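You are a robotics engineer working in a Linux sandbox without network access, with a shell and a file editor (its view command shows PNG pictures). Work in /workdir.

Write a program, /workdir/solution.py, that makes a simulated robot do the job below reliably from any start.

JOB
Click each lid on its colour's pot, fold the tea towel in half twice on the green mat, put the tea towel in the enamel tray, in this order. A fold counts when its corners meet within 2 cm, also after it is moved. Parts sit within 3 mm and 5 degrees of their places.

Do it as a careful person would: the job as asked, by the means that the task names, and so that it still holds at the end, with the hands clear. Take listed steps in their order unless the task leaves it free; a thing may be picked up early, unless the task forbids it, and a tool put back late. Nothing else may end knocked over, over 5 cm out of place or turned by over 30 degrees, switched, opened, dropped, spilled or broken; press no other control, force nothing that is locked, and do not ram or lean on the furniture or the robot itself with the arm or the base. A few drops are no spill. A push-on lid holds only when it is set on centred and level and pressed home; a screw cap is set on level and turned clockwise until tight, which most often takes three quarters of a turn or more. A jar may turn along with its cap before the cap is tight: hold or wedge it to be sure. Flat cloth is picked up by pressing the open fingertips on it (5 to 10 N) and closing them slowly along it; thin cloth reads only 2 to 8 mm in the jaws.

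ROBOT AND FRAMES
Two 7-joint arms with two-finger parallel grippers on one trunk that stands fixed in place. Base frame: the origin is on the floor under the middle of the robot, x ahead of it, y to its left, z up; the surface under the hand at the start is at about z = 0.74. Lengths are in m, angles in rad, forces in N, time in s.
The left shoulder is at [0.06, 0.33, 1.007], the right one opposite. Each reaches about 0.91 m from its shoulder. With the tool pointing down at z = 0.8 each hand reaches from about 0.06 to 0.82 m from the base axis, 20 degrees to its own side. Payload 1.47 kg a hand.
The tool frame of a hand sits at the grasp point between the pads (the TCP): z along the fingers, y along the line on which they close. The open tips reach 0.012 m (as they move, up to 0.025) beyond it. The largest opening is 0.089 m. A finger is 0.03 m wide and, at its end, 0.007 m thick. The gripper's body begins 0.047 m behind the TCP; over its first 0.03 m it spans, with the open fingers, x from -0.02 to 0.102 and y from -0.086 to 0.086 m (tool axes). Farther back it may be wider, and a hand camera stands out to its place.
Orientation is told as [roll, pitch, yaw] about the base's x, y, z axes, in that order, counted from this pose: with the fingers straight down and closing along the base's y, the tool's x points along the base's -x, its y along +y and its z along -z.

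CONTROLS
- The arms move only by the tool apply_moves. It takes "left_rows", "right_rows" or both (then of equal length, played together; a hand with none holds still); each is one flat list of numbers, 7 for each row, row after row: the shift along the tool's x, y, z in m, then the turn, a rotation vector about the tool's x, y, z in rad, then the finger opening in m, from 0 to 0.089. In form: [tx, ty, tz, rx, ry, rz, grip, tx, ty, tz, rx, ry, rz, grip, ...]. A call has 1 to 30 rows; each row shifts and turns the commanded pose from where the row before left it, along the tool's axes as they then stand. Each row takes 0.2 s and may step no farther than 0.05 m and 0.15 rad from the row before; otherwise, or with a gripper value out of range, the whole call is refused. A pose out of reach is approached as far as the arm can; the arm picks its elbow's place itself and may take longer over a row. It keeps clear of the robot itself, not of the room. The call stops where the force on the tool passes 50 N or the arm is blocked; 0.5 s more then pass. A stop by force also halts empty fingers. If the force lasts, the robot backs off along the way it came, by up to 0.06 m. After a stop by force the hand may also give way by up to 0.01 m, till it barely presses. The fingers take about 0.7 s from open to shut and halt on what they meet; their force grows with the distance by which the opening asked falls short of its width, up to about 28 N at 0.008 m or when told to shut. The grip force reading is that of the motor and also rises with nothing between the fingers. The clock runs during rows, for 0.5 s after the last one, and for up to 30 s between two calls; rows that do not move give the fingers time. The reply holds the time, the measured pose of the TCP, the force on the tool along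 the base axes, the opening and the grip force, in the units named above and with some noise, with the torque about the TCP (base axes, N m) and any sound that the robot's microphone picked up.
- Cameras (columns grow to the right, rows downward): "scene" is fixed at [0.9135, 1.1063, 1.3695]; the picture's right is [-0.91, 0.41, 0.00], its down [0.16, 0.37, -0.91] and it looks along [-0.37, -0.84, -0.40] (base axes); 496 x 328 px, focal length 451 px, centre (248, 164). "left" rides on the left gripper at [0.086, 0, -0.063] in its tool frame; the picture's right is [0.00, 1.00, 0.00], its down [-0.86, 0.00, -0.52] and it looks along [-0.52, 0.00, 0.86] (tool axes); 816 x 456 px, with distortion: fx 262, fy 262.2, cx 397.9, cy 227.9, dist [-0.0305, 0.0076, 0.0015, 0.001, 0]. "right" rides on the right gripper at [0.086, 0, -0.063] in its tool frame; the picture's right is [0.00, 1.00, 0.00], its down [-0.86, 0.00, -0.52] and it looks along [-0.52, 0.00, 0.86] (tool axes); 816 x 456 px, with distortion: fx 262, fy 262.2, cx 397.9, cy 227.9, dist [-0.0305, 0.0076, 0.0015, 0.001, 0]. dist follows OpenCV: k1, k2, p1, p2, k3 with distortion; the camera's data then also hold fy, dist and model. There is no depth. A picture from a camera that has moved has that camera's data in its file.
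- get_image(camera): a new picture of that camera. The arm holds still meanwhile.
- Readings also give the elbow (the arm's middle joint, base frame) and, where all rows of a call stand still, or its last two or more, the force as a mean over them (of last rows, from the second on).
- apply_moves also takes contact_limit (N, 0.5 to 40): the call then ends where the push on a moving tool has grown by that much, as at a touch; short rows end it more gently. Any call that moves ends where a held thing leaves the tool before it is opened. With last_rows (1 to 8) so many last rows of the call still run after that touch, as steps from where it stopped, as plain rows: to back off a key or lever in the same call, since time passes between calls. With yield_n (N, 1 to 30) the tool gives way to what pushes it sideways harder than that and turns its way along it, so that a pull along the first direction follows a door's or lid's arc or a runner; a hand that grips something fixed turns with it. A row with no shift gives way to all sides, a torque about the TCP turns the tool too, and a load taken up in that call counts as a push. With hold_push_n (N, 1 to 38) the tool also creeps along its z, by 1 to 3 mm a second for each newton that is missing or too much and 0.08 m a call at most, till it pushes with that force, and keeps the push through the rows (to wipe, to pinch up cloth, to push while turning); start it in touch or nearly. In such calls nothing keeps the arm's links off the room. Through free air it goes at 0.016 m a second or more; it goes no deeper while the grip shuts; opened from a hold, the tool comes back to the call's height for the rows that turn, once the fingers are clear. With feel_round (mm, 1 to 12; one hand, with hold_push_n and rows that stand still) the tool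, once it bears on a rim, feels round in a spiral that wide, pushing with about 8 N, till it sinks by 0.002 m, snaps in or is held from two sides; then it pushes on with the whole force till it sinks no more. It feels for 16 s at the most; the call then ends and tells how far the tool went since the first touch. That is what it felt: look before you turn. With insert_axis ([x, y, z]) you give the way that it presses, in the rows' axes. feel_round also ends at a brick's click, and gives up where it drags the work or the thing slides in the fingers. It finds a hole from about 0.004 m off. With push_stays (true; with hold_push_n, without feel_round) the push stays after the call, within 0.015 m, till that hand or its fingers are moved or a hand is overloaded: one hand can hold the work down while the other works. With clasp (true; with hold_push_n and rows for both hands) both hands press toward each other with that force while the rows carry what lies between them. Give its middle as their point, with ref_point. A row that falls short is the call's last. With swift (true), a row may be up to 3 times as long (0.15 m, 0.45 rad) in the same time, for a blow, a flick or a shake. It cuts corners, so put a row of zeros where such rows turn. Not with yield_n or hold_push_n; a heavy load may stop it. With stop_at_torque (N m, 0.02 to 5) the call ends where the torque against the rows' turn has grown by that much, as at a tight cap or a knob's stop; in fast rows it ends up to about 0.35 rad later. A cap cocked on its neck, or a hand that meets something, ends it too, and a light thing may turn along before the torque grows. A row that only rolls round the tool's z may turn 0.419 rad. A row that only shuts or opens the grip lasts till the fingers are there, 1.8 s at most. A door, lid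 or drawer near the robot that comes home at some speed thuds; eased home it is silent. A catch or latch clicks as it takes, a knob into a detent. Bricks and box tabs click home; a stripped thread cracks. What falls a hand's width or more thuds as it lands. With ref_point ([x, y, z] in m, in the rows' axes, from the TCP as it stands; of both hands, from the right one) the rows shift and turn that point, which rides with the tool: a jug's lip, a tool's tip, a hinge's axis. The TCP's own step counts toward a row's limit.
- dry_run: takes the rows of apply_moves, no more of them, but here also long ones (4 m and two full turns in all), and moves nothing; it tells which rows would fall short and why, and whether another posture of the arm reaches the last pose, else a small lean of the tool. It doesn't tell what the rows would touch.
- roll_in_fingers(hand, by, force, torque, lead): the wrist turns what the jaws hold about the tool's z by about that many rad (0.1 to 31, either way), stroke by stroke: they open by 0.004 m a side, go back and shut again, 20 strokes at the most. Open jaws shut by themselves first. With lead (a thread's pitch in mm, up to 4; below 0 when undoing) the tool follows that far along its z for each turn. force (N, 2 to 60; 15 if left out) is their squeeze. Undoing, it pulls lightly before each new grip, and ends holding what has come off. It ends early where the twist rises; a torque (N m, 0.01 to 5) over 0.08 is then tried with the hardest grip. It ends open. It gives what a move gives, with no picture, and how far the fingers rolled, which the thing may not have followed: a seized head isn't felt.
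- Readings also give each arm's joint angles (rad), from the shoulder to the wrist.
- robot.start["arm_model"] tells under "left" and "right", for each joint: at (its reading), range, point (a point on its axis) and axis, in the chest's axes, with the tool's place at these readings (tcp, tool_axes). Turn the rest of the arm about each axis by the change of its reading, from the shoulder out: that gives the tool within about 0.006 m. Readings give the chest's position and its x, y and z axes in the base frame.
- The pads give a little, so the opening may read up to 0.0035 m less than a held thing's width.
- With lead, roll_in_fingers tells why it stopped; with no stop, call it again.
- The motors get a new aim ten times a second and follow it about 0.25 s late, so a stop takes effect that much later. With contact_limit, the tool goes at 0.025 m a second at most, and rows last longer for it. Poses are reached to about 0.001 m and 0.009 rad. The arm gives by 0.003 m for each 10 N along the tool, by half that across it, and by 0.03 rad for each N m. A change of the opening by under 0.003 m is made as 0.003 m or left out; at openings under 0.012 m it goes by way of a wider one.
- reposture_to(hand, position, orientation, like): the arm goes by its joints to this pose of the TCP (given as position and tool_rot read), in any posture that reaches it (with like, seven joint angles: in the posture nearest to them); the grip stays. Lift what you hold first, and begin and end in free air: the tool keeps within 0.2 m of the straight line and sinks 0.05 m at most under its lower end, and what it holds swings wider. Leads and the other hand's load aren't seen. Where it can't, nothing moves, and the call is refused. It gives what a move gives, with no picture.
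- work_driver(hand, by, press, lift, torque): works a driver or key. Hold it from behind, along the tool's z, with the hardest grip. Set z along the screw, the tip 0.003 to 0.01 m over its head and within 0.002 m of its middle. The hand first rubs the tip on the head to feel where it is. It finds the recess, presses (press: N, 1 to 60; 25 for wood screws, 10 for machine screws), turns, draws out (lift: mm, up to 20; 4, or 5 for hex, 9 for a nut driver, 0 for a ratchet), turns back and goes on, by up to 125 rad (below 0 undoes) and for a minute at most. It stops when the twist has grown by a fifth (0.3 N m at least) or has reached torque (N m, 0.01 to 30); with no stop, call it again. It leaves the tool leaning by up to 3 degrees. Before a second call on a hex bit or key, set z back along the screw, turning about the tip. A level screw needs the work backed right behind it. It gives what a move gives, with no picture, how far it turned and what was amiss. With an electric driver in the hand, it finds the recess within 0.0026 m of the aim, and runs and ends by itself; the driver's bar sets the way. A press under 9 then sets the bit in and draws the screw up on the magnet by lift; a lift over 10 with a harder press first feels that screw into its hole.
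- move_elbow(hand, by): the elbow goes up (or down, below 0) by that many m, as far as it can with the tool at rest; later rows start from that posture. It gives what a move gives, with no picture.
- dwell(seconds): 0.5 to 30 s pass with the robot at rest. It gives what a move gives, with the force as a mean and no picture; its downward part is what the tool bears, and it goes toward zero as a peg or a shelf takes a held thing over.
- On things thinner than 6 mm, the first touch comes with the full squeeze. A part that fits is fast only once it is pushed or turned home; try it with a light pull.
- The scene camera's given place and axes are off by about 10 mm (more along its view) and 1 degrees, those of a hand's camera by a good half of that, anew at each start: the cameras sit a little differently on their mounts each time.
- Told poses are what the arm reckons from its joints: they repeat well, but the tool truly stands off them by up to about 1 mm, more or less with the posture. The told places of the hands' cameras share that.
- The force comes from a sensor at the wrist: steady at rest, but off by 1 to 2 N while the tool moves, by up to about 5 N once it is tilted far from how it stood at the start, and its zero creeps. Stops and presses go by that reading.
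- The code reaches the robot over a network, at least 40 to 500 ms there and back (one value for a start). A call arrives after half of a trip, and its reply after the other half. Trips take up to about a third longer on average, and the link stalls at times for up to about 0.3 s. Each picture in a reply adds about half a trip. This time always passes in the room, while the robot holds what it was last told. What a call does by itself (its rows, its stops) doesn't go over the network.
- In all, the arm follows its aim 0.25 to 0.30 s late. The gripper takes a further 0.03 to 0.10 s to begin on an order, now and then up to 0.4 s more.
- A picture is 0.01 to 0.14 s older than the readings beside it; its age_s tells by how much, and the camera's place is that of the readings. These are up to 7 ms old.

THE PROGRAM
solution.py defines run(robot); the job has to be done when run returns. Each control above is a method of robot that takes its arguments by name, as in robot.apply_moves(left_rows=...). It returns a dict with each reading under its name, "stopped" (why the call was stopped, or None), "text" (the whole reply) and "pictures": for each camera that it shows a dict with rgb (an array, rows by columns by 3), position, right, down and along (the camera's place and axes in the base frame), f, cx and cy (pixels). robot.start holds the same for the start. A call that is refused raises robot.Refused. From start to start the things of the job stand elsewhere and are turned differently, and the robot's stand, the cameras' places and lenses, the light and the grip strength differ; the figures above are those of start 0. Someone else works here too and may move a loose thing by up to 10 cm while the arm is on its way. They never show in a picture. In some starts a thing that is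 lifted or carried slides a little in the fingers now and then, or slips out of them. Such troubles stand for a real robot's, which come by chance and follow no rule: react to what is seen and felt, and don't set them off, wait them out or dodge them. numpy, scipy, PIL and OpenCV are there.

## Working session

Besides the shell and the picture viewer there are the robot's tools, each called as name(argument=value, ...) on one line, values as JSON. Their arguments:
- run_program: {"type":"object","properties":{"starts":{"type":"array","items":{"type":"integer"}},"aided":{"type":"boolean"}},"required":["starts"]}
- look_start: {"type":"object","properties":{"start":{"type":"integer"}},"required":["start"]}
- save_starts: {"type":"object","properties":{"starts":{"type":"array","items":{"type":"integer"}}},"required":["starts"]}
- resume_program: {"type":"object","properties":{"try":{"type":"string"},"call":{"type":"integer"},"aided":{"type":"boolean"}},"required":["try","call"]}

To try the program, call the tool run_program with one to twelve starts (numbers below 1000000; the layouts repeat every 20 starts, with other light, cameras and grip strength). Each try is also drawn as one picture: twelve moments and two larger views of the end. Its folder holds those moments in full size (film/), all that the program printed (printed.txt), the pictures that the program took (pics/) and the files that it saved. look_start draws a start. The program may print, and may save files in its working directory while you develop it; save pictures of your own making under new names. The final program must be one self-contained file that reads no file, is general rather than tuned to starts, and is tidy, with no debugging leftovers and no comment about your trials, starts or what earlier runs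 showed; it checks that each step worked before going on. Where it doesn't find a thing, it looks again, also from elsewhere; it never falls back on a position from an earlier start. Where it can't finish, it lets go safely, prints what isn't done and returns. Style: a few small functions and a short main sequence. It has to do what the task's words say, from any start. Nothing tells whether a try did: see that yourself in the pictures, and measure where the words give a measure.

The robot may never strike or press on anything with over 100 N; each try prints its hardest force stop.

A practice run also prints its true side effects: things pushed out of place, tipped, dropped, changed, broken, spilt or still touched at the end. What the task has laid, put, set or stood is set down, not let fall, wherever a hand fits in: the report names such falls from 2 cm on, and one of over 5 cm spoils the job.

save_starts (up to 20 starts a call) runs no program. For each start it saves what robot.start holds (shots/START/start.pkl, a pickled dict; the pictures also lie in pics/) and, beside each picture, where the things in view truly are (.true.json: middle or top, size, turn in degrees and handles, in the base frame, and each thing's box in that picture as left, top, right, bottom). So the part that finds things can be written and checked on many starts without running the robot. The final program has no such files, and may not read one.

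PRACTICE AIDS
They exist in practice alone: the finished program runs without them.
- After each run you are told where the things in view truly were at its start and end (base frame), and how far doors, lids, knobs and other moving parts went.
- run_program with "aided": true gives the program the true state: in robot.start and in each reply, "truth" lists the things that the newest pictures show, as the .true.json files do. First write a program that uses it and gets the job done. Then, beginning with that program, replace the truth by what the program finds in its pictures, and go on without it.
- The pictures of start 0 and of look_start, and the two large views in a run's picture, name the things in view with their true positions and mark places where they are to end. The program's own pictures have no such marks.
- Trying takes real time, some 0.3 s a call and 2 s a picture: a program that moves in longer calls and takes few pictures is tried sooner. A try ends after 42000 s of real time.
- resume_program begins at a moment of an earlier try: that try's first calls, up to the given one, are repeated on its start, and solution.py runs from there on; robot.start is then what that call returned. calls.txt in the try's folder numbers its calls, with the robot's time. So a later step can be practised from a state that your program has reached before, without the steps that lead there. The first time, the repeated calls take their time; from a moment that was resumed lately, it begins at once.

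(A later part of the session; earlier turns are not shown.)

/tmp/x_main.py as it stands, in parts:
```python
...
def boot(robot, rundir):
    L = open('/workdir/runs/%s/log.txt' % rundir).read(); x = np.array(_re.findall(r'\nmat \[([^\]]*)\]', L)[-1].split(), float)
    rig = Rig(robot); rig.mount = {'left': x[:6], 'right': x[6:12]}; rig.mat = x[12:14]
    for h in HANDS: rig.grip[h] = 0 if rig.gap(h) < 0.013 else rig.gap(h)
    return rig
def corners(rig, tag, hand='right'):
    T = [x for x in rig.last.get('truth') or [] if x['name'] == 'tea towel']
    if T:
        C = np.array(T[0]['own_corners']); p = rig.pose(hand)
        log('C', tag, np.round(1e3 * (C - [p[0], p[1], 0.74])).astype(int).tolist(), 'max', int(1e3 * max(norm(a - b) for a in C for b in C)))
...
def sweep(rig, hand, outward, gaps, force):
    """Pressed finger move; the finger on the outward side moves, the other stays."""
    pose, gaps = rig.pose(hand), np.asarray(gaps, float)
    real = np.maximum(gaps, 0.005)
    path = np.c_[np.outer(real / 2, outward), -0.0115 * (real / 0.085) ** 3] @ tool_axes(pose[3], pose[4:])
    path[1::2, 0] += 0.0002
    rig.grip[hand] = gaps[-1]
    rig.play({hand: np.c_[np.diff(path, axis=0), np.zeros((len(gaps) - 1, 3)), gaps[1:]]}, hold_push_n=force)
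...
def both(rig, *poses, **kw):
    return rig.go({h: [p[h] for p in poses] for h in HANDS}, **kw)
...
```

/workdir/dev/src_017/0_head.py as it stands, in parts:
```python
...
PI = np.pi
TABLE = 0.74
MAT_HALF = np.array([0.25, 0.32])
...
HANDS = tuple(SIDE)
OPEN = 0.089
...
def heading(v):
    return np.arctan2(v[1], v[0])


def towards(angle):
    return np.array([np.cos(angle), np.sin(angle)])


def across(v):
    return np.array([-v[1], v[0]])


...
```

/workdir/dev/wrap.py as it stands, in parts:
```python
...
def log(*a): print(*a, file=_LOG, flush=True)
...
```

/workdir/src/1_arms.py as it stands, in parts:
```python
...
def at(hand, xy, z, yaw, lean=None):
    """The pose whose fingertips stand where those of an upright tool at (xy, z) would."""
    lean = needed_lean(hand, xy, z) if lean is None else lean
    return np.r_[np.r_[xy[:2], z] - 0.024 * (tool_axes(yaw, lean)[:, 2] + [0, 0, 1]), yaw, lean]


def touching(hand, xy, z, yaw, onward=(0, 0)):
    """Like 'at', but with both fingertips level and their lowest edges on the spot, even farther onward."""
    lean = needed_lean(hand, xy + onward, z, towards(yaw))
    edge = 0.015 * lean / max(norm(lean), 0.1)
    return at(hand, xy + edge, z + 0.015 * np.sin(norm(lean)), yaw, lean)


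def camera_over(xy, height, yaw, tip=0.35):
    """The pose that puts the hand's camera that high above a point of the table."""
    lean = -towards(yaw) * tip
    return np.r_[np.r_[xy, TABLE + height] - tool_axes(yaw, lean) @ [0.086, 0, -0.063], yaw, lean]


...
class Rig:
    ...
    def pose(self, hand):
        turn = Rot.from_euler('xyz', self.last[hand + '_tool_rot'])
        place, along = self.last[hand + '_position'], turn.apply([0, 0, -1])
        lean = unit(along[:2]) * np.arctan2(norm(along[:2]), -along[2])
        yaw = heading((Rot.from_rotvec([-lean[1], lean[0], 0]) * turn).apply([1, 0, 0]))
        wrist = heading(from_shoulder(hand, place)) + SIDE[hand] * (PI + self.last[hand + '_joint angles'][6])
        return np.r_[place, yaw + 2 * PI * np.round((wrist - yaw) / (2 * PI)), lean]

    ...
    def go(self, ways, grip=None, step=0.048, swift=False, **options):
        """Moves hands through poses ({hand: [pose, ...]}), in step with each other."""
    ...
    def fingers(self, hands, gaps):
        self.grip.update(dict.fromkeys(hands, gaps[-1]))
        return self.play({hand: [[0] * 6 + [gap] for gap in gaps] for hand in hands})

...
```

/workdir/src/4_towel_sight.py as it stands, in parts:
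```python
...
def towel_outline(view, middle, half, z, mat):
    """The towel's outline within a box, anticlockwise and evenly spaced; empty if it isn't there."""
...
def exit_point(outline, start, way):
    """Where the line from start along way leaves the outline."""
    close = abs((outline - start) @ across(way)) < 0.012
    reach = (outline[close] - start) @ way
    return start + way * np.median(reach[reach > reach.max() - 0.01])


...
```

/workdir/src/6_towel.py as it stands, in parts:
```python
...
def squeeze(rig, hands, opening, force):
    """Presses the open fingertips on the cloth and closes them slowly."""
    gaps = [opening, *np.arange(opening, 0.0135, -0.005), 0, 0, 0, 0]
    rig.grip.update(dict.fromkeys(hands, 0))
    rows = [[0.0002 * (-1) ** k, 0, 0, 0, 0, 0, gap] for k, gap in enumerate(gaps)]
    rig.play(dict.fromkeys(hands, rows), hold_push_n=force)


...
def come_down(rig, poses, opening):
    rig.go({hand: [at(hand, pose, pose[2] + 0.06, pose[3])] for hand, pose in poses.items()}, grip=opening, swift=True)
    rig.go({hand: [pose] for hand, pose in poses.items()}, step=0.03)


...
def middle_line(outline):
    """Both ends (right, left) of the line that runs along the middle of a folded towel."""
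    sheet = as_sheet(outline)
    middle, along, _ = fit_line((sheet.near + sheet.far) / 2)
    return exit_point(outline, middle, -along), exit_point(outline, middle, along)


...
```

```bash
cd /workdir; ls runs; ls runs/032_start17; cat dev/lg.sh; for r in 030 031 032; do echo == $r; dev/lg.sh runs/${r}_start17/log.txt | cut -c1-220 | head -50; done
```

```text
002_start0
003_start1
003_start12
003_start14
003_start17
003_start18
003_start4
003_start6
003_start9
004_start0
004_start14
004_start16
004_start3
004_start4
004_start5
005_start0
005_start13
005_start14
005_start17
006_start0
006_start1
006_start14
006_start17
006_start3
006_start9
007_start0
007_start1
007_start14
007_start17
007_start3
007_start9
008_start0
009_start0
010_start0
011_start0
012_start0
013_start0
014_start0
015_start0
016_start0
016_start1
016_start14
016_start17
016_start7
016_start9
017_start0
017_start1
017_start14
017_start17
017_start7
017_start9
018_start17
019_start17
020_start17
021_start17
022_start17
023_start17
024_start17
025_start17
026_start17
027_start17
028_start17
029_start17
030_start17
031_start17
032_start17
033_start17
034_start17
035_start17
036_start17
037_start17
calls.txt
film
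film.png
log.txt
pics
printed.txt
shot001_right.pkl
shot002_right.pkl
solution.py
#!/bin/bash
sed -E 's/ real [0-9]+//; s/stopped in row ([0-9]+) \([a-z ]+\): (.{30}).*D\[/STOP\1 \2 D[/; s/\[[-0-9.]+, [-0-9.]+, [-0-9.]+\] F/F/g' "$@" | cut -c1-230
== 030
  #1 shot001_right [[0.374, 0.021, 0.743], [0.376, -0.415, 0.741], [0.382, -0.421, 0.741], [0.379, 0.017, 0.741]] open 0.51 d [6, 8, 436, 438, 442, 432]
  #2 t=179.0 r [0.4247, -0.1847, 0.8302] F[0.0, 0.1, 0.1] gap 0.0820 0.0   D[6, 8, 436, 438, 442, 432] Z[3, 1, 1, 1]
  #3 t=180.6 r [0.4245, -0.1848, 0.7705] F[-0.1, 0.2, -0.1] gap 0.0820 0.0   D[6, 8, 436, 438, 442, 432] Z[3, 1, 1, 1]
  #4 t=192.7 r [0.4276, -0.1829, 0.7668] F[0.3, -0.1, 9.8] gap 0.0067 6.1 {'hold_push_n': 10}  D[22, 15, 357, 384, 370, 371] Z[1, 2, 1, 2]
C pinched [[-69, 163, 1], [-63, -194, 2], [-55, -207, 1], [-52, 177, 2]] max 384
  #5 t=196.6 r [0.4242, -0.3682, 1.0157] F[-0.2, 0.0, -0.5] gap 0.0032 28.0   D[23, 29, 54, 33, 52, 31] Z[89, 52, 42, 70]
  #6 t=198.7 r [0.4243, -0.3683, 1.0158] F[-0.1, -0.2, -0.5] gap 0.0032 27.7   D[23, 29, 54, 32, 52, 31] Z[89, 51, 42, 70]
C hang [[-65, 35, 89], [-53, -2, 51], [-76, 15, 42], [-61, 22, 70]] max 54
  #7 t=202.0 r [0.4257, -0.0147, 0.7755] F[1.4, -0.3, 3.3] gap 0.0032 28.3   D[54, 13, 61, 53, 73, 42] Z[1, 3, 1, 1]
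C land [[-94, -133, 1], [-70, -190, 3], [-71, -203, 1], [-45, -156, 1]] max 73
  #8 t=203.8 r [0.4252, -0.0168, 0.7746] F[0.0, 0.0, 0.0] gap 0.0281 0.2   D[53, 12, 61, 53, 72, 43] Z[1, 3, 1, 1]
  #9 t=205.3 r [0.4246, -0.0169, 0.805] F[0.1, -0.5, 0.0] gap 0.0281 0.0   D[53, 12, 61, 53, 72, 43] Z[1, 3, 1, 1]
C released [[-93, -132, 1], [-69, -189, 3], [-70, -201, 1], [-44, -154, 1]] max 72
  #10 t=207.9 l [0.3487, 0.2831, 1.0203] F[0.1, 0.1, -0.1] gap 0.0888 0.1 r [0.4026, -0.2174, 1.1506] F[-0.4, -0.2, -1.1] gap 0.0888 0.0   D[53, 12, 61, 53, 72, 43] Z[1, 3, 1, 1]
  #11 shot002_right [[0.332, -0.149, 0.741], [0.356, -0.206, 0.743], [0.355, -0.218, 0.741], [0.381, -0.171, 0.741]] open 0.29 d [53, 12, 61, 53, 72, 43]
  #12 t=210.3 r [0.3734, -0.1717, 0.8209] F[0.2, 1.1, 0.0] gap 0.0848 0.1   D[53, 12, 61, 53, 72, 43] Z[1, 3, 1, 1]
  #13 t=211.9 r [0.3738, -0.1718, 0.761] F[0.1, -0.2, 0.2] gap 0.0848 0.0   D[53, 12, 61, 53, 72, 43] Z[1, 3, 1, 1]
  #14 t=214.6 r [0.3756, -0.1569, 0.7653] F[0.6, -0.1, 3.7] gap 0.0528 0.6 {'hold_push_n': 5}  D[33, 14, 33, 32, 42, 18] Z[1, 3, 1, 2]
C fence 0.055 [[-42, 3, 1], [-19, -21, 3], [-22, -35, 1], [-9, -5, 2]] max 42
  #15 t=216.6 r [0.3758, -0.1518, 0.7664] F[0.4, -0.6, 3.7] gap 0.0439 0.3 {'hold_push_n': 5}  D[34, 13, 27, 26, 33, 13] Z[1, 4, 1, 6]
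C fence 0.046 [[-42, -3, 1], [-18, -17, 4], [-22, -30, 1], [-8, -8, 6]] max 34
  #16 t=218.0 r [0.3745, -0.1536, 0.8033] F[0.5, -0.5, -0.4] gap 0.0464 0.0  STOP3 the held thing left the tool;  D[39, 16, 46, 45, 60, 30] Z[1, 3, 1, 1]
C fenced [[-40, -1, 1], [-17, -41, 3], [-18, -57, 1], [-4, -14, 1]] max 60
  #17 t=219.8 l [0.3482, 0.2831, 1.0195] F[0.1, -0.2, 0.1] gap 0.0888 0.0 r [0.4003, -0.2166, 1.1517] F[0.0, -0.8, -0.8] gap 0.0883 0.1   D[39, 16, 46, 45, 60, 30] Z[1, 3, 1, 1]
  #18 shot003_right [[0.334, -0.155, 0.741], [0.358, -0.195, 0.743], [0.357, -0.211, 0.741], [0.371, -0.168, 0.741]] open 0.29 d [39, 16, 46, 45, 60, 30]
  #19 t=222.1 r [0.3488, -0.47, 1.0502] F[0.4, 0.3, 0.2] gap 0.0883 0.1   D[39, 16, 46, 45, 60, 30] Z[1, 3, 1, 1]
fold [0.40693916 0.02107646]
  #20 t=224.5 l [0.402, -0.0029, 0.8252] F[0.0, -0.1, 0.0] gap 0.0600 0.1   D[39, 16, 46, 45, 60, 30] Z[1, 3, 1, 1]
  #21 t=226.1 l [0.4041, -0.0036, 0.765] F[-0.3, 0.0, 3.5] gap 0.0600 1.2   D[39, 16, 46, 45, 60, 30] Z[1, 3, 1, 1]
  #22 t=229.5 l [0.4021, -0.0263, 0.7687] F[0.4, 2.3, 7.8] gap 0.0127 4.2 {'hold_push_n': 8}  D[43, 16, 50, 46, 64, 31] Z[1, 3, 1, 1]
C swept [[-70, -128, 1], [-44, -171, 3], [-45, -187, 1], [-29, -143, 1]] max 64
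  #23 t=235.5 l [0.4022, -0.0263, 0.7684] F[1.0, 1.2, 6.9] gap 0.0036 28.0 {'hold_push_n': 8}  D[42, 15, 48, 45, 61, 31] Z[1, 3, 1, 1]
C carry pinch [[-68, -137, 1], [-42, -178, 3], [-43, -193, 1], [-28, -150, 1]] max 61
  #24 t=239.8 l [0.42, -0.3123, 1.0148] F[0.1, 0.3, -0.5] gap 0.0036 27.7   D[47, 22, 60, 39, 71, 19] Z[84, 57, 35, 71]
  #25 t=241.2 l [0.4201, -0.3121, 1.0144] F[0.2, 0.2, -0.5] gap 0.0036 28.3   D[46, 21, 59, 39, 70, 20] Z[83, 56, 35, 70]
C hang [[-30, 39, 83], [-31, -14, 56], [-34, -13, 35], [-19, -4, 70]] max 70
  #26 t=244.2 l [0.4239, -0.0179, 0.7731] F[0.1, -0.4, 0.6] gap 0.0036 27.7   D[57, 20, 59, 52, 77, 36] Z[1, 2, 1, 1]
C land [[-85, -140, 1], [-57, -192, 2], [-57, -212, 1], [-33, -165, 1]] max 77
  #27 t=245.9 l [0.4244, -0.0175, 0.7731] F[-0.1, -0.2, 0.1] gap 0.0283 0.0   D[57, 20, 59, 52, 77, 36] Z[1, 2, 1, 1]
  #28 t=248.2 l [0.4241, -0.0175, 0.8026] F[0.0, -0.1, 0.2] gap 0.0283 0.0   D[57, 20, 59, 52, 77, 36] Z[1, 2, 1, 1]
C released [[-85, -140, 1], [-57, -192, 2], [-57, -213, 1], [-33, -165, 1]] max 77
  #29 t=250.9 l [0.3499, 0.2993, 1.0005] F[-0.1, -0.1, 0.2] gap 0.0283 0.1   D[57, 20, 59, 52, 77, 36] Z[1, 2, 1, 1]
  #30 t=252.8 l [0.3482, 0.2836, 1.0202] F[0.1, -0.2, 0.1] gap 0.0888 0.1 r [0.3991, -0.2154, 1.1505] F[0.0, -0.2, -1.0] gap 0.0883 0.0   D[57, 20, 59, 52, 77, 36] Z[1, 2, 1, 1]
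  #31 shot004_right [[0.339, -0.158, 0.741], [0.367, -0.21, 0.742], [0.367, -0.23, 0.741], [0.391, -0.183, 0.741]] open 0.29 d [57, 20, 59, 52, 77, 36]
== 031
  #1 shot001_right [[0.374, 0.021, 0.743], [0.376, -0.415, 0.741], [0.382, -0.421, 0.741], [0.379, 0.017, 0.741]] open 0.51 d [6, 8, 436, 438, 442, 432]
ends [ 0.45169517 -0.41453228] [0.44968658 0.02124544]
  #2 t=179.0 r [0.2941, -0.5602, 0.9689] F[-0.9, -0.1, 0.3] gap 0.0888 0.0   D[6, 8, 436, 438, 442, 432] Z[3, 1, 1, 1]
  #3 t=180.9 l [0.4481, -0.0057, 0.8289] F[0.0, 0.1, -0.2] gap 0.0679 0.1   D[6, 8, 436, 438, 442, 432] Z[3, 1, 1, 1]
  #4 t=182.3 l [0.4504, -0.0045, 0.7691] F[0.1, -0.2, 0.1] gap 0.0679 0.2   D[6, 8, 436, 438, 442, 432] Z[3, 1, 1, 1]
  #5 t=186.7 l [0.4524, -0.0365, 0.7667] F[0.5, 1.3, 7.0] gap 0.0079 21.8 {'hold_push_n': 7}  D[13, 8, 419, 413, 424, 407] Z[1, 1, 1, 1]
C grabbed [[-44, 42, 1], [-77, -376, 1], [-71, -382, 1], [-52, 32, 1]] max 424
  #6 shot002_left [[0.408, 0.006, 0.741], [0.375, -0.412, 0.741], [0.381, -0.418, 0.741], [0.4, -0.005, 0.741]] open 0.46 d [13, 8, 419, 413, 424, 407]
  #7 t=191.4 l [0.4717, 0.0513, 1.1817] F[0.1, -0.3, -0.4] gap 0.0072 19.3   D[13, 27, 393, 416, 414, 395] Z[414, 24, 3, 417]
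  #8 t=193.0 l [0.4717, 0.0512, 1.1818] F[0.0, -0.3, -0.6] gap 0.0072 18.5   D[15, 27, 391, 415, 411, 394] Z[414, 24, 3, 418]
C hang [[-49, 40, 414], [-59, 11, 24], [-42, 18, 3], [-58, 28, 418]] max 415
  #9 shot003_right [[0.423, 0.091, 1.154], [0.414, 0.05, 0.763], [0.431, 0.057, 0.743], [0.414, 0.08, 1.158]] open 0.06 d [14, 27, 393, 415, 412, 396]
  #10 shot004_left [[0.423, 0.091, 1.154], [0.413, 0.057, 0.763], [0.431, 0.064, 0.743], [0.414, 0.079, 1.158]] open 0.06 d [15, 27, 392, 415, 411, 395]
  #11 t=197.3 l [0.4692, -0.2247, 0.9343] F[0.3, -0.1, -0.5] gap 0.0072 19.4   D[11, 96, 219, 298, 291, 226] Z[168, 1, 2, 168]
C half [[-44, 42, 168], [-37, 185, 1], [-47, 281, 2], [-51, 33, 168]] max 298
  #12 shot005_right [[0.426, -0.182, 0.908], [0.432, -0.04, 0.741], [0.422, 0.056, 0.742], [0.419, -0.192, 0.909]] open 0.23 d [12, 96, 219, 299, 290, 226]
  #13 shot006_left [[0.426, -0.182, 0.908], [0.432, -0.04, 0.741], [0.422, 0.056, 0.742], [0.418, -0.192, 0.909]] open 0.23 d [12, 96, 219, 299, 290, 226]
R [0.427  0.008  0.7415]
  #14 t=201.7 l [0.5054, -0.0495, 0.7796] F[0.3, -0.1, -0.1] gap 0.0076 19.6   D[16, 99, 37, 100, 85, 32] Z[27, 1, 3, 31]
C landed [[-57, 32, 27], [-73, 11, 1], [-85, 110, 3], [-61, 16, 31]] max 100
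  #15 shot007_left [[0.448, -0.018, 0.767], [0.432, -0.039, 0.741], [0.42, 0.06, 0.743], [0.444, -0.033, 0.771]] open 0.23 d [16, 99, 37, 100, 86, 32]
  #16 t=206.2 l [0.5051, -0.0147, 0.7688] F[0.0, -0.1, -0.1] gap 0.0748 0.0 {'hold_push_n': 6}  D[18, 101, 38, 101, 85, 30] Z[28, 1, 4, 29]
C stroked [[-61, 7, 28], [-72, -18, 1], [-99, 80, 4], [-61, -11, 29]] max 101
  #17 t=207.5 l [0.5049, -0.0141, 0.8078] F[0.0, 0.5, -0.1] gap 0.0748 0.1   D[18, 101, 38, 101, 85, 30] Z[28, 1, 4, 29]
C released [[-61, 6, 28], [-72, -19, 1], [-99, 79, 4], [-61, -12, 29]] max 101
  #18 t=208.7 l [0.451, -0.0455, 0.9003] F[1.9, 0.8, -0.1] gap 0.0748 0.1   D[18, 101, 38, 101, 85, 30] Z[28, 1, 4, 29]
  #19 shot008_left [[0.444, -0.008, 0.768], [0.433, -0.033, 0.741], [0.406, 0.065, 0.744], [0.444, -0.026, 0.769]] open 0.25 d [18, 101, 38, 101, 85, 30]
  #20 shot009_right [[0.444, -0.008, 0.768], [0.433, -0.033, 0.741], [0.406, 0.065, 0.744], [0.444, -0.026, 0.769]] open 0.25 d [18, 101, 38, 101, 85, 30]
== 032
  #1 shot001_right [[0.373, -0.211, 0.741], [0.373, -0.184, 0.745], [0.382, -0.219, 0.743], [0.376, -0.213, 0.742]] open 0.27 d [3, 36, 27, 8, 12, 29]
shift [ 0.004      -0.03033333]
  #2 t=206.8 r [0.4014, -0.1659, 0.8332] F[0.0, -0.2, -0.1] gap 0.0432 0.0   D[3, 36, 27, 8, 12, 29] Z[1, 5, 3, 2]
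  #3 t=208.5 r [0.403, -0.1656, 0.7713] F[0.0, -0.1, 0.1] gap 0.0432 0.1   D[3, 36, 27, 8, 12, 29] Z[1, 5, 3, 2]
  #4 t=212.8 r [0.4051, -0.1463, 0.7699] F[-0.2, -0.5, 5.5] gap 0.0040 27.5 {'hold_push_n': 5}  D[4, 26, 55, 30, 29, 55] Z[1, 9, 3, 2]
C grabbed [[-37, -55, 1], [-28, -1, 9], [-33, -26, 3], [-33, -56, 2]] max 55
  #5 t=214.0 r [0.403, -0.1471, 0.7802] F[0.2, -0.1, -0.2] gap 0.0040 27.7   D[4, 27, 59, 38, 37, 59] Z[1, 19, 1, 2]
C lifted [[-34, -57, 1], [-28, -1, 19], [-35, -20, 1], [-30, -58, 2]] max 59
  #6 t=215.7 r [0.4071, -0.178, 0.7797] F[0.2, 0.2, -0.2] gap 0.0040 27.2   D[4, 27, 35, 10, 8, 35] Z[1, 19, 3, 2]
C pulled [[-37, -30, 1], [-28, -1, 19], [-34, -22, 3], [-33, -32, 2]] max 35
  #7 t=216.9 r [0.4074, -0.1776, 0.773] F[-0.3, -0.6, 2.3] gap 0.0040 27.9   D[4, 26, 33, 8, 7, 34] Z[1, 12, 3, 2]
  #8 t=220.7 r [0.4077, -0.1998, 0.7671] F[0.4, 0.8, 2.7] gap 0.0508 0.6 {'hold_push_n': 4}  D[4, 34, 12, 26, 28, 10] Z[1, 7, 1, 3]
C stroked [[-37, -9, 1], [-28, -2, 7], [-29, -36, 1], [-33, -10, 3]] max 34
  #9 t=222.1 r [0.4075, -0.1996, 0.806] F[0.1, -0.2, 0.0] gap 0.0504 0.0   D[4, 35, 12, 27, 29, 10] Z[1, 7, 1, 2]
C released [[-36, -9, 1], [-28, -2, 7], [-28, -37, 1], [-32, -10, 2]] max 35
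  #10 t=223.6 r [0.4001, -0.1493, 0.9207] F[-0.5, -0.2, -0.6] gap 0.0888 0.1   D[4, 35, 12, 27, 29, 10] Z[1, 7, 1, 2]
  #11 shot002_right [[0.371, -0.209, 0.741], [0.379, -0.202, 0.747], [0.379, -0.237, 0.741], [0.375, -0.21, 0.742]] open 0.27 d [4, 35, 12, 27, 29, 10]
```

```bash
cd /workdir; cat dev/wrap.py dev/xmk.sh dev/mk.sh dev/m_towel.py dev/t_pack.py; cat src/2_sight.py
```

```text
# ======== development wrapper
import pickle as _pickle, time as _time
_LOG = open('log.txt', 'w')
def log(*a): print(*a, file=_LOG, flush=True)
def _short(v):
    if isinstance(v, np.ndarray): return str(v.round(4).tolist()) if v.size < 13 else '<%s>' % (v.shape,)
    if isinstance(v, (float, np.floating)): return '%.4f' % v
    if isinstance(v, dict): return '{' + ', '.join('%s: %s' % (k, _short(x)) for k, x in v.items()) + '}'
    if isinstance(v, (list, tuple)): return '(' + ', '.join(map(_short, v[:8])) + ')'
    if isinstance(v, (Rig, View)): return type(v).__name__
    return str(v)
def _towel(r):
    T = [x for x in r.get('truth') or [] if x['name'] == 'tea towel']
    if not T: return ''
    C = np.array(T[0]['own_corners'])
    return 'D%s Z%s' % ([int(1e3 * norm(C[i] - C[j])) for i, j in ((0, 3), (1, 2), (0, 1), (2, 3), (0, 2), (1, 3))], [int(round(1e3 * (z - 0.74))) for z in C[:, 2]])
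class _Proxy:
    def __init__(s, robot): s._r = robot; s.start = robot.start; s.Refused = robot.Refused; s.n = 0; s.k = 0; s.rig = None
    def __getattr__(s, name):
        f = getattr(s._r, name)
        def call(**kw):
            t = _time.time(); r = f(**kw); s.k += 1
            if name == 'get_image':
                s.n += 1; _pickle.dump(r, open('shot%03d_%s.pkl' % (s.n, kw['camera']), 'wb'))
                T = [x for x in r.get('truth') or [] if x['name'] == 'tea towel']; extra = ''
                if T:
                    C = np.array(T[0]['own_corners'])
                    extra = '%s open %.2f d %s' % (C.tolist(), T[0]['lies_open'], [int(1e3 * norm(C[i] - C[j])) for i, j in ((0, 3), (1, 2), (0, 1), (2, 3), (0, 2), (1, 3))])
                log('  #%d shot%03d_%s' % (s.k, s.n, kw['camera']), extra)
            else:
                hs = [h for h in HANDS if h + '_rows' in kw or kw.get('hand') == h]
                log('  #%d t=%.1f real %.0f' % (s.k, r['time_s'], _time.time() - t), *['%s %s %s F%s gap %.4f %s' % (h[0], r[h + '_position'], np.round(r[h + '_tool_rot'], 2).tolist(), r[h + '_wrist_force'], r[h + '_finger_gap'], r[h + '_gripper_force']) for h in hs],
                    {k: v for k, v in kw.items() if 'rows' not in k and k != 'swift'} or '', r['stopped'] or '', *[l for l in r['text'].split('\n') if 'heard' in l or 'short' in l or 'felt' in l or 'feel' in l], _towel(r))
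            return r
        return call
def _trace(name):
    f = globals()[name]
    def g(*a, **kw):
        log('>', name, ', '.join(_short(x) for x in a if not isinstance(x, (Rig, View))))
        r = f(*a, **kw)
        log('<', name, _short(r))
        if name == 'calibrate': log('mat', np.r_[a[0].mount['left'], a[0].mount['right'], a[0].mat].round(4))
        return r
    globals()[name] = g
for _n in TRACE: _trace(_n)
_run = run
def run(robot):
    try: _run(_Proxy(robot))
    except Unfinished as e: log('UNFINISHED', e)
    except Exception:
        import traceback; log(traceback.format_exc()); raise
#!/bin/bash
cd /workdir; cat dev/x_base.py $1 > /tmp/x_main.py; dev/mk.sh /tmp/x_main.py "$2"
#!/bin/bash
# usage: mk.sh main.py "traced names"
cd /workdir; { cat src/[0-6]_*.py; cat $1; echo "TRACE = '$2'.split()"; cat dev/wrap.py; } > solution.py; python3 -m pyflakes solution.py 2>/dev/null; python3 -c "import ast;ast.parse(open('/workdir/solution.py').read())"
def survey(rig):
    V = [(h, View(rig.robot.start['pictures'][h], np.zeros(6))) for h in HANDS]
    rig.go({'left': [at('left', (0.4, 0.33), 1.1, PI, np.array([0.2, 0]))], 'right': [at('right', (0.45, -0.22), 1.15, -PI, np.array([0.35, 0]))]}, swift=True)
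    V += [(h, rig.view(h)) for h in HANDS]
    calibrate(rig, V)
    rack = rig.mat + [-0.18, 0.49]
    for l, r in ((at('left', rack + [0, -0.1], 0.95, PI / 2), camera_over(rig.mat + [-0.1, -0.05], 0.47, -PI / 2)),
                 (at('left', rack + [0, 0.08], 0.95, 1.5 * PI), camera_over(rig.mat + [-0.1, -0.1], 0.4, -1.5 * PI)),
                 (camera_over(rig.mat + [-0.03, 0.28], 0.45, PI), camera_over(rig.mat + [-0.05, -0.12], 0.45, -PI))):
        rig.go({'left': [l], 'right': [r]}, swift=True)
        V += [(h, rig.view(h)) for h in HANDS]
    calibrate(rig, V)
def run(robot):
    rig = Rig(robot)
    survey(rig)
    tangled = False
    for _ in range(1):
        outline = spread(rig, tangled); tangled = True; s = as_sheet(outline); log('FLAT', round(s.length, 4), s.widths.round(3).tolist())
        if not fold_first(rig, outline): continue
        outline, view = look_at_mat(rig); s = as_sheet(outline)
        log('STRIP', round(s.length, 4), s.widths.round(3).tolist())
        if s.widths.max() > 0.21 or abs(s.length - LONG) > 0.04: continue
        if not fold_second(rig, outline): continue
        outline, view = look_at_mat(rig); s = as_sheet(outline)
        log('PACKET', round(s.length, 4), s.widths.round(3).tolist())
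        if s.widths.max() > 0.22 or abs(s.length - LONG / 2) > 0.04: continue
        tray = rig.mat + [0.05, 0.49]
        carry(rig, outline, tray)
        rig.go({'left': [rig.nudged('left', z=0.1), camera_over(tray - [0.03, 0], 0.3, PI)]}, grip=OPEN, swift=True); rig.view('left')
        return
import sys; sys.path.insert(0,'dev')
from t_pair import *
import pickle
def mount_of(d):
    L=open('runs/%s/log.txt'%d).read()
    m=re.findall(r'\nmat \[([^\]]*)\]',L)
    if not m: return mount_of('017_'+d.split('_')[1])
    return np.array(m[-1].split(),float)
if __name__=='__main__':
  ims=[]
  for spec in sys.argv[2:]:
    d,n=spec.split(':'); f=glob.glob('runs/%s/shot%03d_*.pkl'%(d,int(n)))[0]; r=pickle.load(open(f,'rb')); h=list(r['pictures'])[0]
    x=mount_of(d); v=View(r['pictures'][h],x[:6] if h=='left' else x[6:12])
    T=[t for t in r['truth'] if t['name']=='tea towel'][0]; C=np.array(T['own_corners']); c=np.array(T['centre'])
    z=0.743 if c[1]<x[13]+0.32 else 0.756
    res=0.0005; lo=c[:2]-[0.11,0.14]; im=np.ascontiguousarray(v.read(v.rgb,grid(lo,lo+[0.22-1e-6,0.28-1e-6],res),z).astype(np.uint8)[::-1,::-1,::-1])
    H,W=im.shape[:2]; px=lambda p:(int(W-1-(p[1]-lo[1])/res),int(H-1-(p[0]-lo[0])/res))
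    for k,q in enumerate(C):
        g=v.place[:2]+(q[:2]-v.place[:2])*(v.place[2]-z)/(v.place[2]-q[2]); cv2.circle(im,px(g),3,(255,0,255),1); cv2.putText(im,'%d:%d'%(k,(q[2]-z+0.003)*1000),(px(g)[0]+4,px(g)[1]+4),0,0.4,(255,0,0),1,cv2.LINE_AA)
    for k in range(0,W,20): cv2.line(im,(k,0),(k,12 if k%100==0 else 5),(255,255,255),1)
    cv2.putText(im,'%s top %d'%(spec,(T['top_z']-z+0.003)*1000),(4,H-6),0,0.5,(0,0,255),1,cv2.LINE_AA); ims.append(im)
  sheet(ims,int(sys.argv[1]),1.0)
# ---------------------------------------------------------------- cameras

MAT_TINT = np.array([-0.44, -0.17])     # log(red / green), log(blue / green) under white light


class View:
    """A hand camera's picture with its geometry; mount is the camera's error (shift, turn)."""

    def __init__(self, picture, mount):
        self.rgb = picture['rgb']
        self.lens = np.array([[picture['f'], 0, picture['cx']], [0, picture['fy'], picture['cy']], [0, 0, 1.0]])
        self.dist = np.array(picture['dist'], float)
        self.told_axes = Rot.from_matrix(np.array([picture[k] for k in ('right', 'down', 'along')]).T).as_matrix()
        self.told_place = np.array(picture['position'], float)
        self.correct(mount)
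        smooth = cv2.GaussianBlur(self.rgb.astype(np.float32), (0, 0), 0.8)
        self.light = smooth[..., 1]
        self.tint = np.log((smooth[..., ::2] + 4) / (smooth[..., 1:2] + 4))
        red, blue = self.tint[..., 0], self.tint[..., 1]
        self.mat = biggest(closed((red < -0.2) & (blue < 0.15) & (blue - red > 0.12) & (self.light > 25), 1))
        if self.mat.sum() > 2000:
            self.tint -= np.median(self.tint[self.mat], 0) - MAT_TINT

    def correct(self, mount):
        self.place = self.told_place + self.told_axes @ mount[:3]
        self.axes = self.told_axes @ Rot.from_rotvec(mount[3:]).as_matrix()

    def pixel(self, points):
        local = (np.asarray(points, float) - self.place) @ self.axes
        x, y = np.moveaxis(np.clip(local[..., :2] / np.maximum(local[..., 2:], 1e-6), -2.2, 2.2), -1, 0)
        k1, k2, p1, p2, k3 = self.dist
        r2 = x * x + y * y
        radial = 1 + r2 * (k1 + r2 * (k2 + r2 * k3))
        u = x * radial + 2 * p1 * x * y + p2 * (r2 + 2 * x * x)
        v = y * radial + p1 * (r2 + 2 * y * y) + 2 * p2 * x * y
        return np.stack([u, v], -1) * np.diag(self.lens)[:2] + self.lens[:2, 2]

    def rays(self, pixels):
        flat = cv2.undistortPoints(np.asarray(pixels, float).reshape(-1, 1, 2), self.lens, self.dist)[:, 0]
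        return np.c_[flat, np.ones(len(flat))]

    def ground(self, rays, z):
        way = rays @ self.axes.T
        return self.place[:2] + way[:, :2] * (z - self.place[2]) / np.minimum(way[:, 2:], -1e-3)

    def read(self, image, xy, z):
        """The values of an image (of this picture's shape) at points of a level plane."""
        pixels = self.pixel(np.concatenate([xy, np.full_like(xy[..., :1], z)], -1))
        return sample(image, pixels)


def sample(image, pixels):
    spots = np.asarray(pixels, np.float32).reshape(len(pixels), -1, 2)
    values = cv2.remap(image.astype(np.float32), spots, None, cv2.INTER_LINEAR)
    return values.reshape(pixels.shape[:-1] + image.shape[2:])


def grid(low, high, cell):
    return np.stack(np.meshgrid(*[np.arange(a, b, cell) for a, b in zip(low, high)], indexing='ij'), -1)


def morphed(mask, how, radius):
    ball = cv2.getStructuringElement(cv2.MORPH_ELLIPSE, (2 * radius + 1,) * 2)
    return cv2.morphologyEx(mask.astype(np.uint8), how, ball) > 0


def closed(mask, radius):
    return morphed(mask, cv2.MORPH_CLOSE, radius)


def opened(mask, radius):
    return morphed(mask, cv2.MORPH_OPEN, radius)


def biggest(mask):
    count, labels, stats, _ = cv2.connectedComponentsWithStats(mask.astype(np.uint8), connectivity=4)
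    return labels == 1 + np.argmax(stats[1:, 4]) if count > 1 else mask


def border(mask):
    """The (column, row) points round a mask's one patch."""
    found = cv2.findContours(mask.astype(np.uint8), cv2.RETR_EXTERNAL, cv2.CHAIN_APPROX_NONE)[0]
    return max(found, key=len)[:, 0].astype(float) if found else np.zeros((0, 2))


def softened(misfit):
    """Residuals for a least-squares fit that outliers hardly pull."""
    return np.sign(misfit) * np.sqrt(np.log1p(misfit ** 2))


def mat_edge(view):
    """Rays to the points where the mat meets wood."""
    points = border(view.mat)
    if len(points) < 50:
        return np.zeros((0, 3))
    normal = unit(np.roll(points, -4, 0) - np.roll(points, 4, 0))[:, ::-1] * [-1, 1]
    steps = np.arange(-4, 5.01, 0.5)
    colours = sample(view.rgb, points[:, None] + steps[:, None] * normal[:, None])
    redness = colours[..., 0] - colours[..., 1]
    inner, outer = redness[:, :3].mean(1), redness[:, -3:].mean(1)
    share = np.clip((redness - inner[:, None]) / np.maximum(outer - inner, 1)[:, None], 0, 1)
    edge = points + (steps[-1] + 0.25 - 0.5 * share.sum(1))[:, None] * normal
    red, green, blue = (colours[:, -3:].mean(1) + 4).T
    half = np.array(view.mat.shape[::-1]) / 2
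    good = (red > 1.12 * green) & (green > 1.15 * blue) & (outer - inner > 25) & (abs(points - half) < half - 7).all(1)
    return view.rays(edge[good][::2]) if good.any() else np.zeros((0, 3))


def calibrate(rig, views):
    """Fits the mat's place and the cameras' mounts to the mat's edges in [(hand, view), ...]."""
    edges = [mat_edge(view) for _, view in views]
    cells = grid((0, -1), (1.3, 0.7), 0.004)
    green = biggest(opened(np.max([view.read(view.mat, cells, TABLE) > 0.5 for _, view in views], 0), 3))
    if green.sum() < 5000:
        raise Unfinished('the green mat is not in sight')
    middle, _, turn = cv2.minAreaRect(cells[green].astype(np.float32))
    x = np.r_[np.zeros(12), middle, (np.radians(turn) + PI / 4) % (PI / 2) - PI / 4, 0, 0]
    spread = np.tile([0.005] * 3 + [0.01] * 3, 2)

    def cost(x, scale):
        misfit = []
        for (hand, view), rays in zip(views, edges):
            k = HANDS.index(hand)
            view.correct(x[6 * k:6 * k + 6])
            points = view.ground(rays, TABLE)
            off = (abs((points - x[12:14]) @ np.c_[towards(x[14]), across(towards(x[14]))]) - MAT_HALF).max(1)
            distance = np.hypot(norm(points - view.place[:2], axis=1), view.place[2] - TABLE)
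            misfit.append(off * 0.4 / distance - x[15 + k])
        return np.r_[0.5 * softened(np.concatenate(misfit) / scale), x[:12] / spread, x[15:] / 0.0003]

    for scale in (0.01, 0.003, 0.001, 0.0005):
        x = least_squares(cost, x, x_scale=0.003, max_nfev=15, args=(scale,)).x
    rig.mount, rig.mat = {'left': x[:6], 'right': x[6:12]}, x[12:14]
    for hand, view in views:
        view.correct(rig.mount[hand])
```

```bash
cd /workdir; cat > dev/x1.py <<'EOF'
def duo(fold, way, span, z, leans, raise_by=0.02):
    """fold: where the right hand's lower finger edges are; left is span nearer"""
    s = across(towards(way))
    return {'left': at('left', fold + s * span, z + raise_by, way + PI, -s * leans[0]),
            'right': at('right', fold + s * 0.015, z + 0.015 * np.sin(leans[1]), way - 1.5 * PI, s * leans[1])}
def run(robot):
    rig = boot(robot, '017_start17')
    view = rig.view('right'); outline = towel_outline(view, rig.mat, MAT_HALF + 0.1, TABLE + 0.003, rig.mat)
    right, left = middle_line(outline); way = heading(left - right); W = (right + left) / 2 - 0.0145 * towards(way)
    s = across(towards(way)); near, far = exit_point(outline, W, s), exit_point(outline, W, -s); log(W, way, near, far)
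    rig.go({'right': [at('right', far + [0.05, -0.2], 0.95, -PI)]}, swift=True)
    depth = 0.036; O = depth + 0.008
    come_down(rig, {'left': touching('left', near + (O / 2 - depth) * s, TABLE + 0.027, way + PI)}, O)
    sweep(rig, 'left', s, [O] * 4 + list(np.linspace(O, 0.014, 8)[1:]) + [0] * 4, 6); corners(rig, 'ploughed', 'left')
    F = far + 0.014 * s; S = (rig.pose('left')[:2] - F) @ s; log('span', S)
    L = (0.35, 0.35)
    rig.go({'left': [duo(F, way, S, 0.77, L, 0)['left']]})
    rig.go({'right': [duo(F - 0.03 * s, way, S, 0.84, L)['right']]}, grip=0.058)
    rig.go({'right': [duo(F, way, S, 0.769, L)['right']]}, step=0.03); rig.view('right')
    squeeze(rig, ['right'], 0.058, 8); corners(rig, 'pinched')
    rig.fingers(['right'], [0, 0])
    both(rig, duo(F, way, S, 0.83, L)); corners(rig, 'lifted'); rig.view('left'); rig.view('right')
    lay = way - 0.45; d = towards(lay); E = np.array([0.575, rig.mat[1] + 0.17]); M = (0.35, 0.4)
    both(rig, duo(F, way - 0.15, S, 0.9, M), duo(F, lay, S, 1.02, M), duo(E - 0.29 * d, lay, S, 1.02, M)); corners(rig, 'hang'); rig.view('right'); robot.get_image(camera='scene')
    L = (0.3, 0.3)
    both(rig, *[duo(E - b * d, lay, S, TABLE + h, l) for b, h, l in ((0.28, 0.245, M), (0.04, 0.055, L), (0, 0.037, L))]); corners(rig, 'land')
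    rig.fingers(HANDS, [0.028]); corners(rig, 'opened')
    both(rig, duo(E + 0.01 * d, lay, S, 0.8, L), step=0.015); corners(rig, 'released')
    both(rig, duo(E - 0.08 * across(d), lay, 0.3, 0.92, L), swift=True)
    rig.go({'left': [at('left', (0.35, 0.3), 1.0, 1.5 * PI)], 'right': [camera_over(E - 0.1 * d + 0.06 * across(d), 0.3, -PI)]}, swift=True, grip=OPEN); rig.view('right')
EOF
dev/xmk.sh dev/x1.py ""
```

```text
(no output)
```

resume_program(try="021_start17", call=71, aided=true)

```text
start 17: the program ran to its end; ended at 220 s after 23 calls; force stops 0; side effects: none; picture: runs/038_start17/film.png
truly, at the start (base frame, m): pot lid middle [0.257, 0.208, 0.757], turned -90.0 degrees; pot lid middle [0.261, 0.44, 0.754], turned -105.0 degrees; pot lid middle [0.247, 0.117, 0.757], turned 129.0 degrees; pot lid middle [0.257, 0.27, 0.757], turned -90.0 degrees; pot lid middle [0.257, 0.332, 0.757], turned -90.0 degrees; tea towel middle [0.331, -0.399, 0.759], its own corners [[0.323, -0.362, 0.741], [0.451, -0.472, 0.743], [0.372, -0.424, 0.793], [0.21, -0.346, 0.741]], 25% lying open; green mat top [0.45, -0.22, 0.74], turned 90.0 degrees; enamel tray top [0.5, 0.27, 0.753], turned -90.0 degrees; drying rack middle [0.53, 0.615, 0.754], turned -90.0 degrees; enamel tray middle [0.5, 0.27, 0.761], turned -90.0 degrees
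truly, at the end (base frame, m): pot lid middle [0.257, 0.208, 0.757], turned -90.0 degrees; pot lid middle [0.261, 0.44, 0.754], turned -105.0 degrees; pot lid middle [0.247, 0.117, 0.757], turned 129.0 degrees; pot lid middle [0.257, 0.27, 0.757], turned -90.0 degrees; pot lid middle [0.257, 0.332, 0.757], turned -90.0 degrees; tea towel middle [0.507, -0.117, 0.748], its own corners [[0.344, -0.09, 0.741], [0.356, -0.134, 0.741], [0.579, -0.292, 0.742], [0.578, -0.245, 0.741]], 38% lying open; green mat top [0.45, -0.22, 0.74], turned 90.0 degrees; enamel tray top [0.5, 0.27, 0.753], turned -90.0 degrees; finger paint set middle [0.335, 0.27, 0.769], turned -90.0 degrees; finger paint board middle [0.425, 0.27, 0.744], turned -90.0 degrees; enamel tray middle [0.5, 0.27, 0.761], turned -90.0 degrees; drying rack middle [0.53, 0.615, 0.754], turned -90.0 degrees
```

```bash
cd /workdir; dev/lg.sh runs/038_start17/log.txt
```

```text
  #1 shot001_right [[0.374, 0.021, 0.743], [0.376, -0.415, 0.741], [0.382, -0.421, 0.741], [0.379, 0.017, 0.741]] open 0.51 d [6, 8, 436, 438, 442, 432]
[ 0.45078429 -0.21118183] 1.574699876341868 [ 0.37021177 -0.21149635] [ 0.53019738 -0.21087184]
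  #2 t=177.6 r [0.5813, -0.4085, 0.9535] F[0.6, 1.0, 1.6] gap 0.0888 0.1   D[6, 8, 436, 438, 442, 432] Z[3, 1, 1, 1]
  #3 t=180.1 l [0.3831, -0.2118, 0.8288] F[0.8, -0.4, 1.5] gap 0.0444 0.0   D[6, 8, 436, 438, 442, 432] Z[3, 1, 1, 1]
  #4 t=181.7 l [0.3829, -0.2119, 0.7656] F[0.1, -0.7, 3.5] gap 0.0444 0.3   D[6, 8, 436, 438, 442, 432] Z[3, 1, 1, 1]
  #5 t=185.5 l [0.4027, -0.2124, 0.7666] F[-1.4, 0.9, 6.7] gap 0.0024 28.0 {'hold_push_n': 6}  D[7, 11, 427, 436, 436, 427] Z[3, 1, 1, 1]
C ploughed [[-32, 228, 3], [-28, -199, 1], [-21, -208, 1], [-25, 228, 1]] max 436
span 0.1135023781878526
  #6 t=187.1 l [0.3949, -0.2103, 0.7671] F[0.5, -1.0, 2.8] gap 0.0024 27.9   D[8, 10, 425, 434, 434, 425] Z[3, 2, 1, 1]
  #7 t=189.8 r [0.5377, -0.2113, 0.8439] F[0.5, -0.2, 0.2] gap 0.0580 0.0   D[8, 10, 425, 434, 434, 425] Z[3, 1, 1, 1]
  #8 t=192.1 r [0.5104, -0.21, 0.7737] F[0.7, 0.0, 0.3] gap 0.0580 0.0   D[8, 10, 425, 434, 434, 425] Z[3, 1, 1, 1]
  #9 shot002_right [[0.371, 0.016, 0.743], [0.374, -0.409, 0.741], [0.38, -0.418, 0.741], [0.379, 0.016, 0.741]] open 0.49 d [8, 10, 425, 434, 434, 425]
  #10 t=198.6 r [0.5091, -0.2091, 0.7701] F[0.5, -0.8, 7.1] gap 0.0112 27.0 {'hold_push_n': 8}  D[7, 10, 419, 427, 427, 419] Z[3, 2, 1, 1]
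C pinched [[-112, 221, 3], [-111, -198, 2], [-104, -206, 1], [-105, 221, 1]] max 427
  #11 t=199.9 r [0.509, -0.2091, 0.7701] F[0.6, -0.8, 7.2] gap 0.0112 26.6   D[7, 10, 419, 427, 427, 419] Z[3, 2, 1, 1]
  #12 t=201.4 l [0.3941, -0.2121, 0.8474] F[0.7, -0.2, 0.1] gap 0.0024 28.1 r [0.5083, -0.2115, 0.8312] F[0.2, -0.3, 0.5] gap 0.0112 27.5   D[7, 43, 356, 389, 389, 357] Z[3, 1, 1, 1]
C lifted [[-115, 198, 3], [-135, -158, 1], [-107, -191, 1], [-108, 198, 1]] max 389
  #13 shot003_left [[0.393, -0.013, 0.743], [0.373, -0.369, 0.741], [0.401, -0.402, 0.741], [0.4, -0.013, 0.741]] open 0.43 d [7, 43, 356, 389, 389, 357]
  #14 shot004_right [[0.393, -0.013, 0.743], [0.373, -0.369, 0.741], [0.401, -0.402, 0.741], [0.4, -0.013, 0.741]] open 0.43 d [7, 43, 356, 389, 389, 357]
  #15 t=205.4 l [0.34, -0.2554, 1.0377] F[0.2, -0.2, 0.0] gap 0.0024 27.7 r [0.4448, -0.3059, 1.0233] F[0.4, -0.3, 0.3] gap 0.0112 26.1   D[235, 263, 41, 46, 266, 236] Z[97, 129, 4, 1]
C hang [[-144, 115, 97], [-140, 89, 129], [53, -39, 4], [41, 6, 1]] max 266
  #16 shot005_right [[0.304, -0.19, 0.836], [0.256, -0.272, 0.868], [0.496, -0.365, 0.747], [0.491, -0.306, 0.741]] open 0.15 d [239, 284, 100, 59, 274, 269]
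  #17 shot006_scene [[0.329, -0.162, 0.84], [0.286, -0.238, 0.864], [0.5, -0.349, 0.745], [0.502, -0.295, 0.741]] open 0.15 d [239, 268, 90, 54, 270, 255]
  #18 t=210.4 l [0.467, 0.0042, 0.796] F[0.0, 0.0, 0.1] gap 0.0024 27.7 r [0.5663, -0.0424, 0.7797] F[0.5, -0.4, 0.6] gap 0.0112 26.6   D[284, 269, 45, 44, 305, 252] Z[1, 1, 3, 1]
C land [[-222, -48, 1], [-210, -92, 1], [11, -246, 3], [17, -202, 1]] max 305
  #19 t=212.6 l [0.4671, 0.0057, 0.796] F[0.1, -0.1, 0.0] gap 0.0276 0.0 r [0.5663, -0.0424, 0.7797] F[0.5, -0.2, 0.6] gap 0.0281 0.1   D[280, 273, 45, 47, 309, 248] Z[1, 1, 2, 1]
C opened [[-222, -48, 1], [-210, -92, 1], [13, -250, 2], [12, -203, 1]] max 309
  #20 t=214.0 l [0.4706, 0.0146, 0.8184] F[0.0, -0.1, 0.0] gap 0.0276 0.1 r [0.5729, -0.0349, 0.8039] F[0.4, -0.1, 0.2] gap 0.0281 0.1   D[280, 273, 45, 47, 309, 248] Z[1, 1, 2, 1]
C released [[-229, -55, 1], [-217, -99, 1], [6, -257, 2], [5, -210, 1]] max 309
  #21 t=216.3 l [0.3701, 0.0497, 0.9391] F[0.2, 0.0, 0.0] gap 0.0276 0.2 r [0.639, -0.0768, 0.9214] F[0.3, -0.2, 0.4] gap 0.0281 0.0   D[280, 273, 45, 47, 309, 248] Z[1, 1, 2, 1]
  #22 t=218.9 l [0.3498, 0.3003, 0.9996] F[0.3, -0.2, -0.1] gap 0.0888 0.0 r [0.4195, -0.1109, 0.9534] F[-0.1, -0.2, -0.7] gap 0.0888 0.1   D[280, 273, 45, 47, 309, 248] Z[1, 1, 2, 1]
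  #23 shot007_right [[0.344, -0.09, 0.741], [0.356, -0.134, 0.741], [0.579, -0.292, 0.742], [0.578, -0.245, 0.741]] open 0.38 d [280, 273, 45, 47, 309, 248]
```

```bash
cd /workdir; cat dev/v.py | head -30; ls runs/038_start17/pics
```

```text
import sys, pickle, cv2, numpy as np
def load(f):
    if f.endswith('.pkl'):
        r=pickle.load(open(f,'rb')); return np.ascontiguousarray(list(r['pictures'].values())[0]['rgb'][:,:,::-1])
    return cv2.imread(f)
def sheet(ims,cols=2,sc=1.0,labels=None,out='/workdir/dev/v.png'):
    h=max(i.shape[0] for i in ims); w=max(i.shape[1] for i in ims); o=[]
    for k,i in enumerate(ims):
        c=np.zeros((h,w,3),np.uint8); c[:i.shape[0],:i.shape[1]]=i
        c=cv2.resize(c,None,fx=sc,fy=sc,interpolation=cv2.INTER_AREA if sc<1 else cv2.INTER_CUBIC)
        if labels: cv2.putText(c,labels[k],(4,14),0,0.45,(0,0,255),1,cv2.LINE_AA)
        o.append(c)
    while len(o)%cols: o.append(np.zeros_like(o[0]))
    cv2.imwrite(out,np.vstack([np.hstack(o[i:i+cols]) for i in range(0,len(o),cols)]))
if __name__=='__main__':
    fs=sys.argv[3:]
    sheet([load(f) for f in fs],int(sys.argv[1]),float(sys.argv[2]),[f.replace('runs/','').replace('.pkl','').replace('.png','') for f in fs])
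095_right.json
095_right.png
105_right.json
105_right.png
110_left.json
110_left.png
111_right.json
111_right.png
113_right.json
113_right.png
114_scene.json
114_scene.png
121_right.json
121_right.png
```

```bash
cd /workdir; python3 dev/v.py 2 1 runs/038_start17/shot00[2-7]*.pkl
```

```text
(no output)
```

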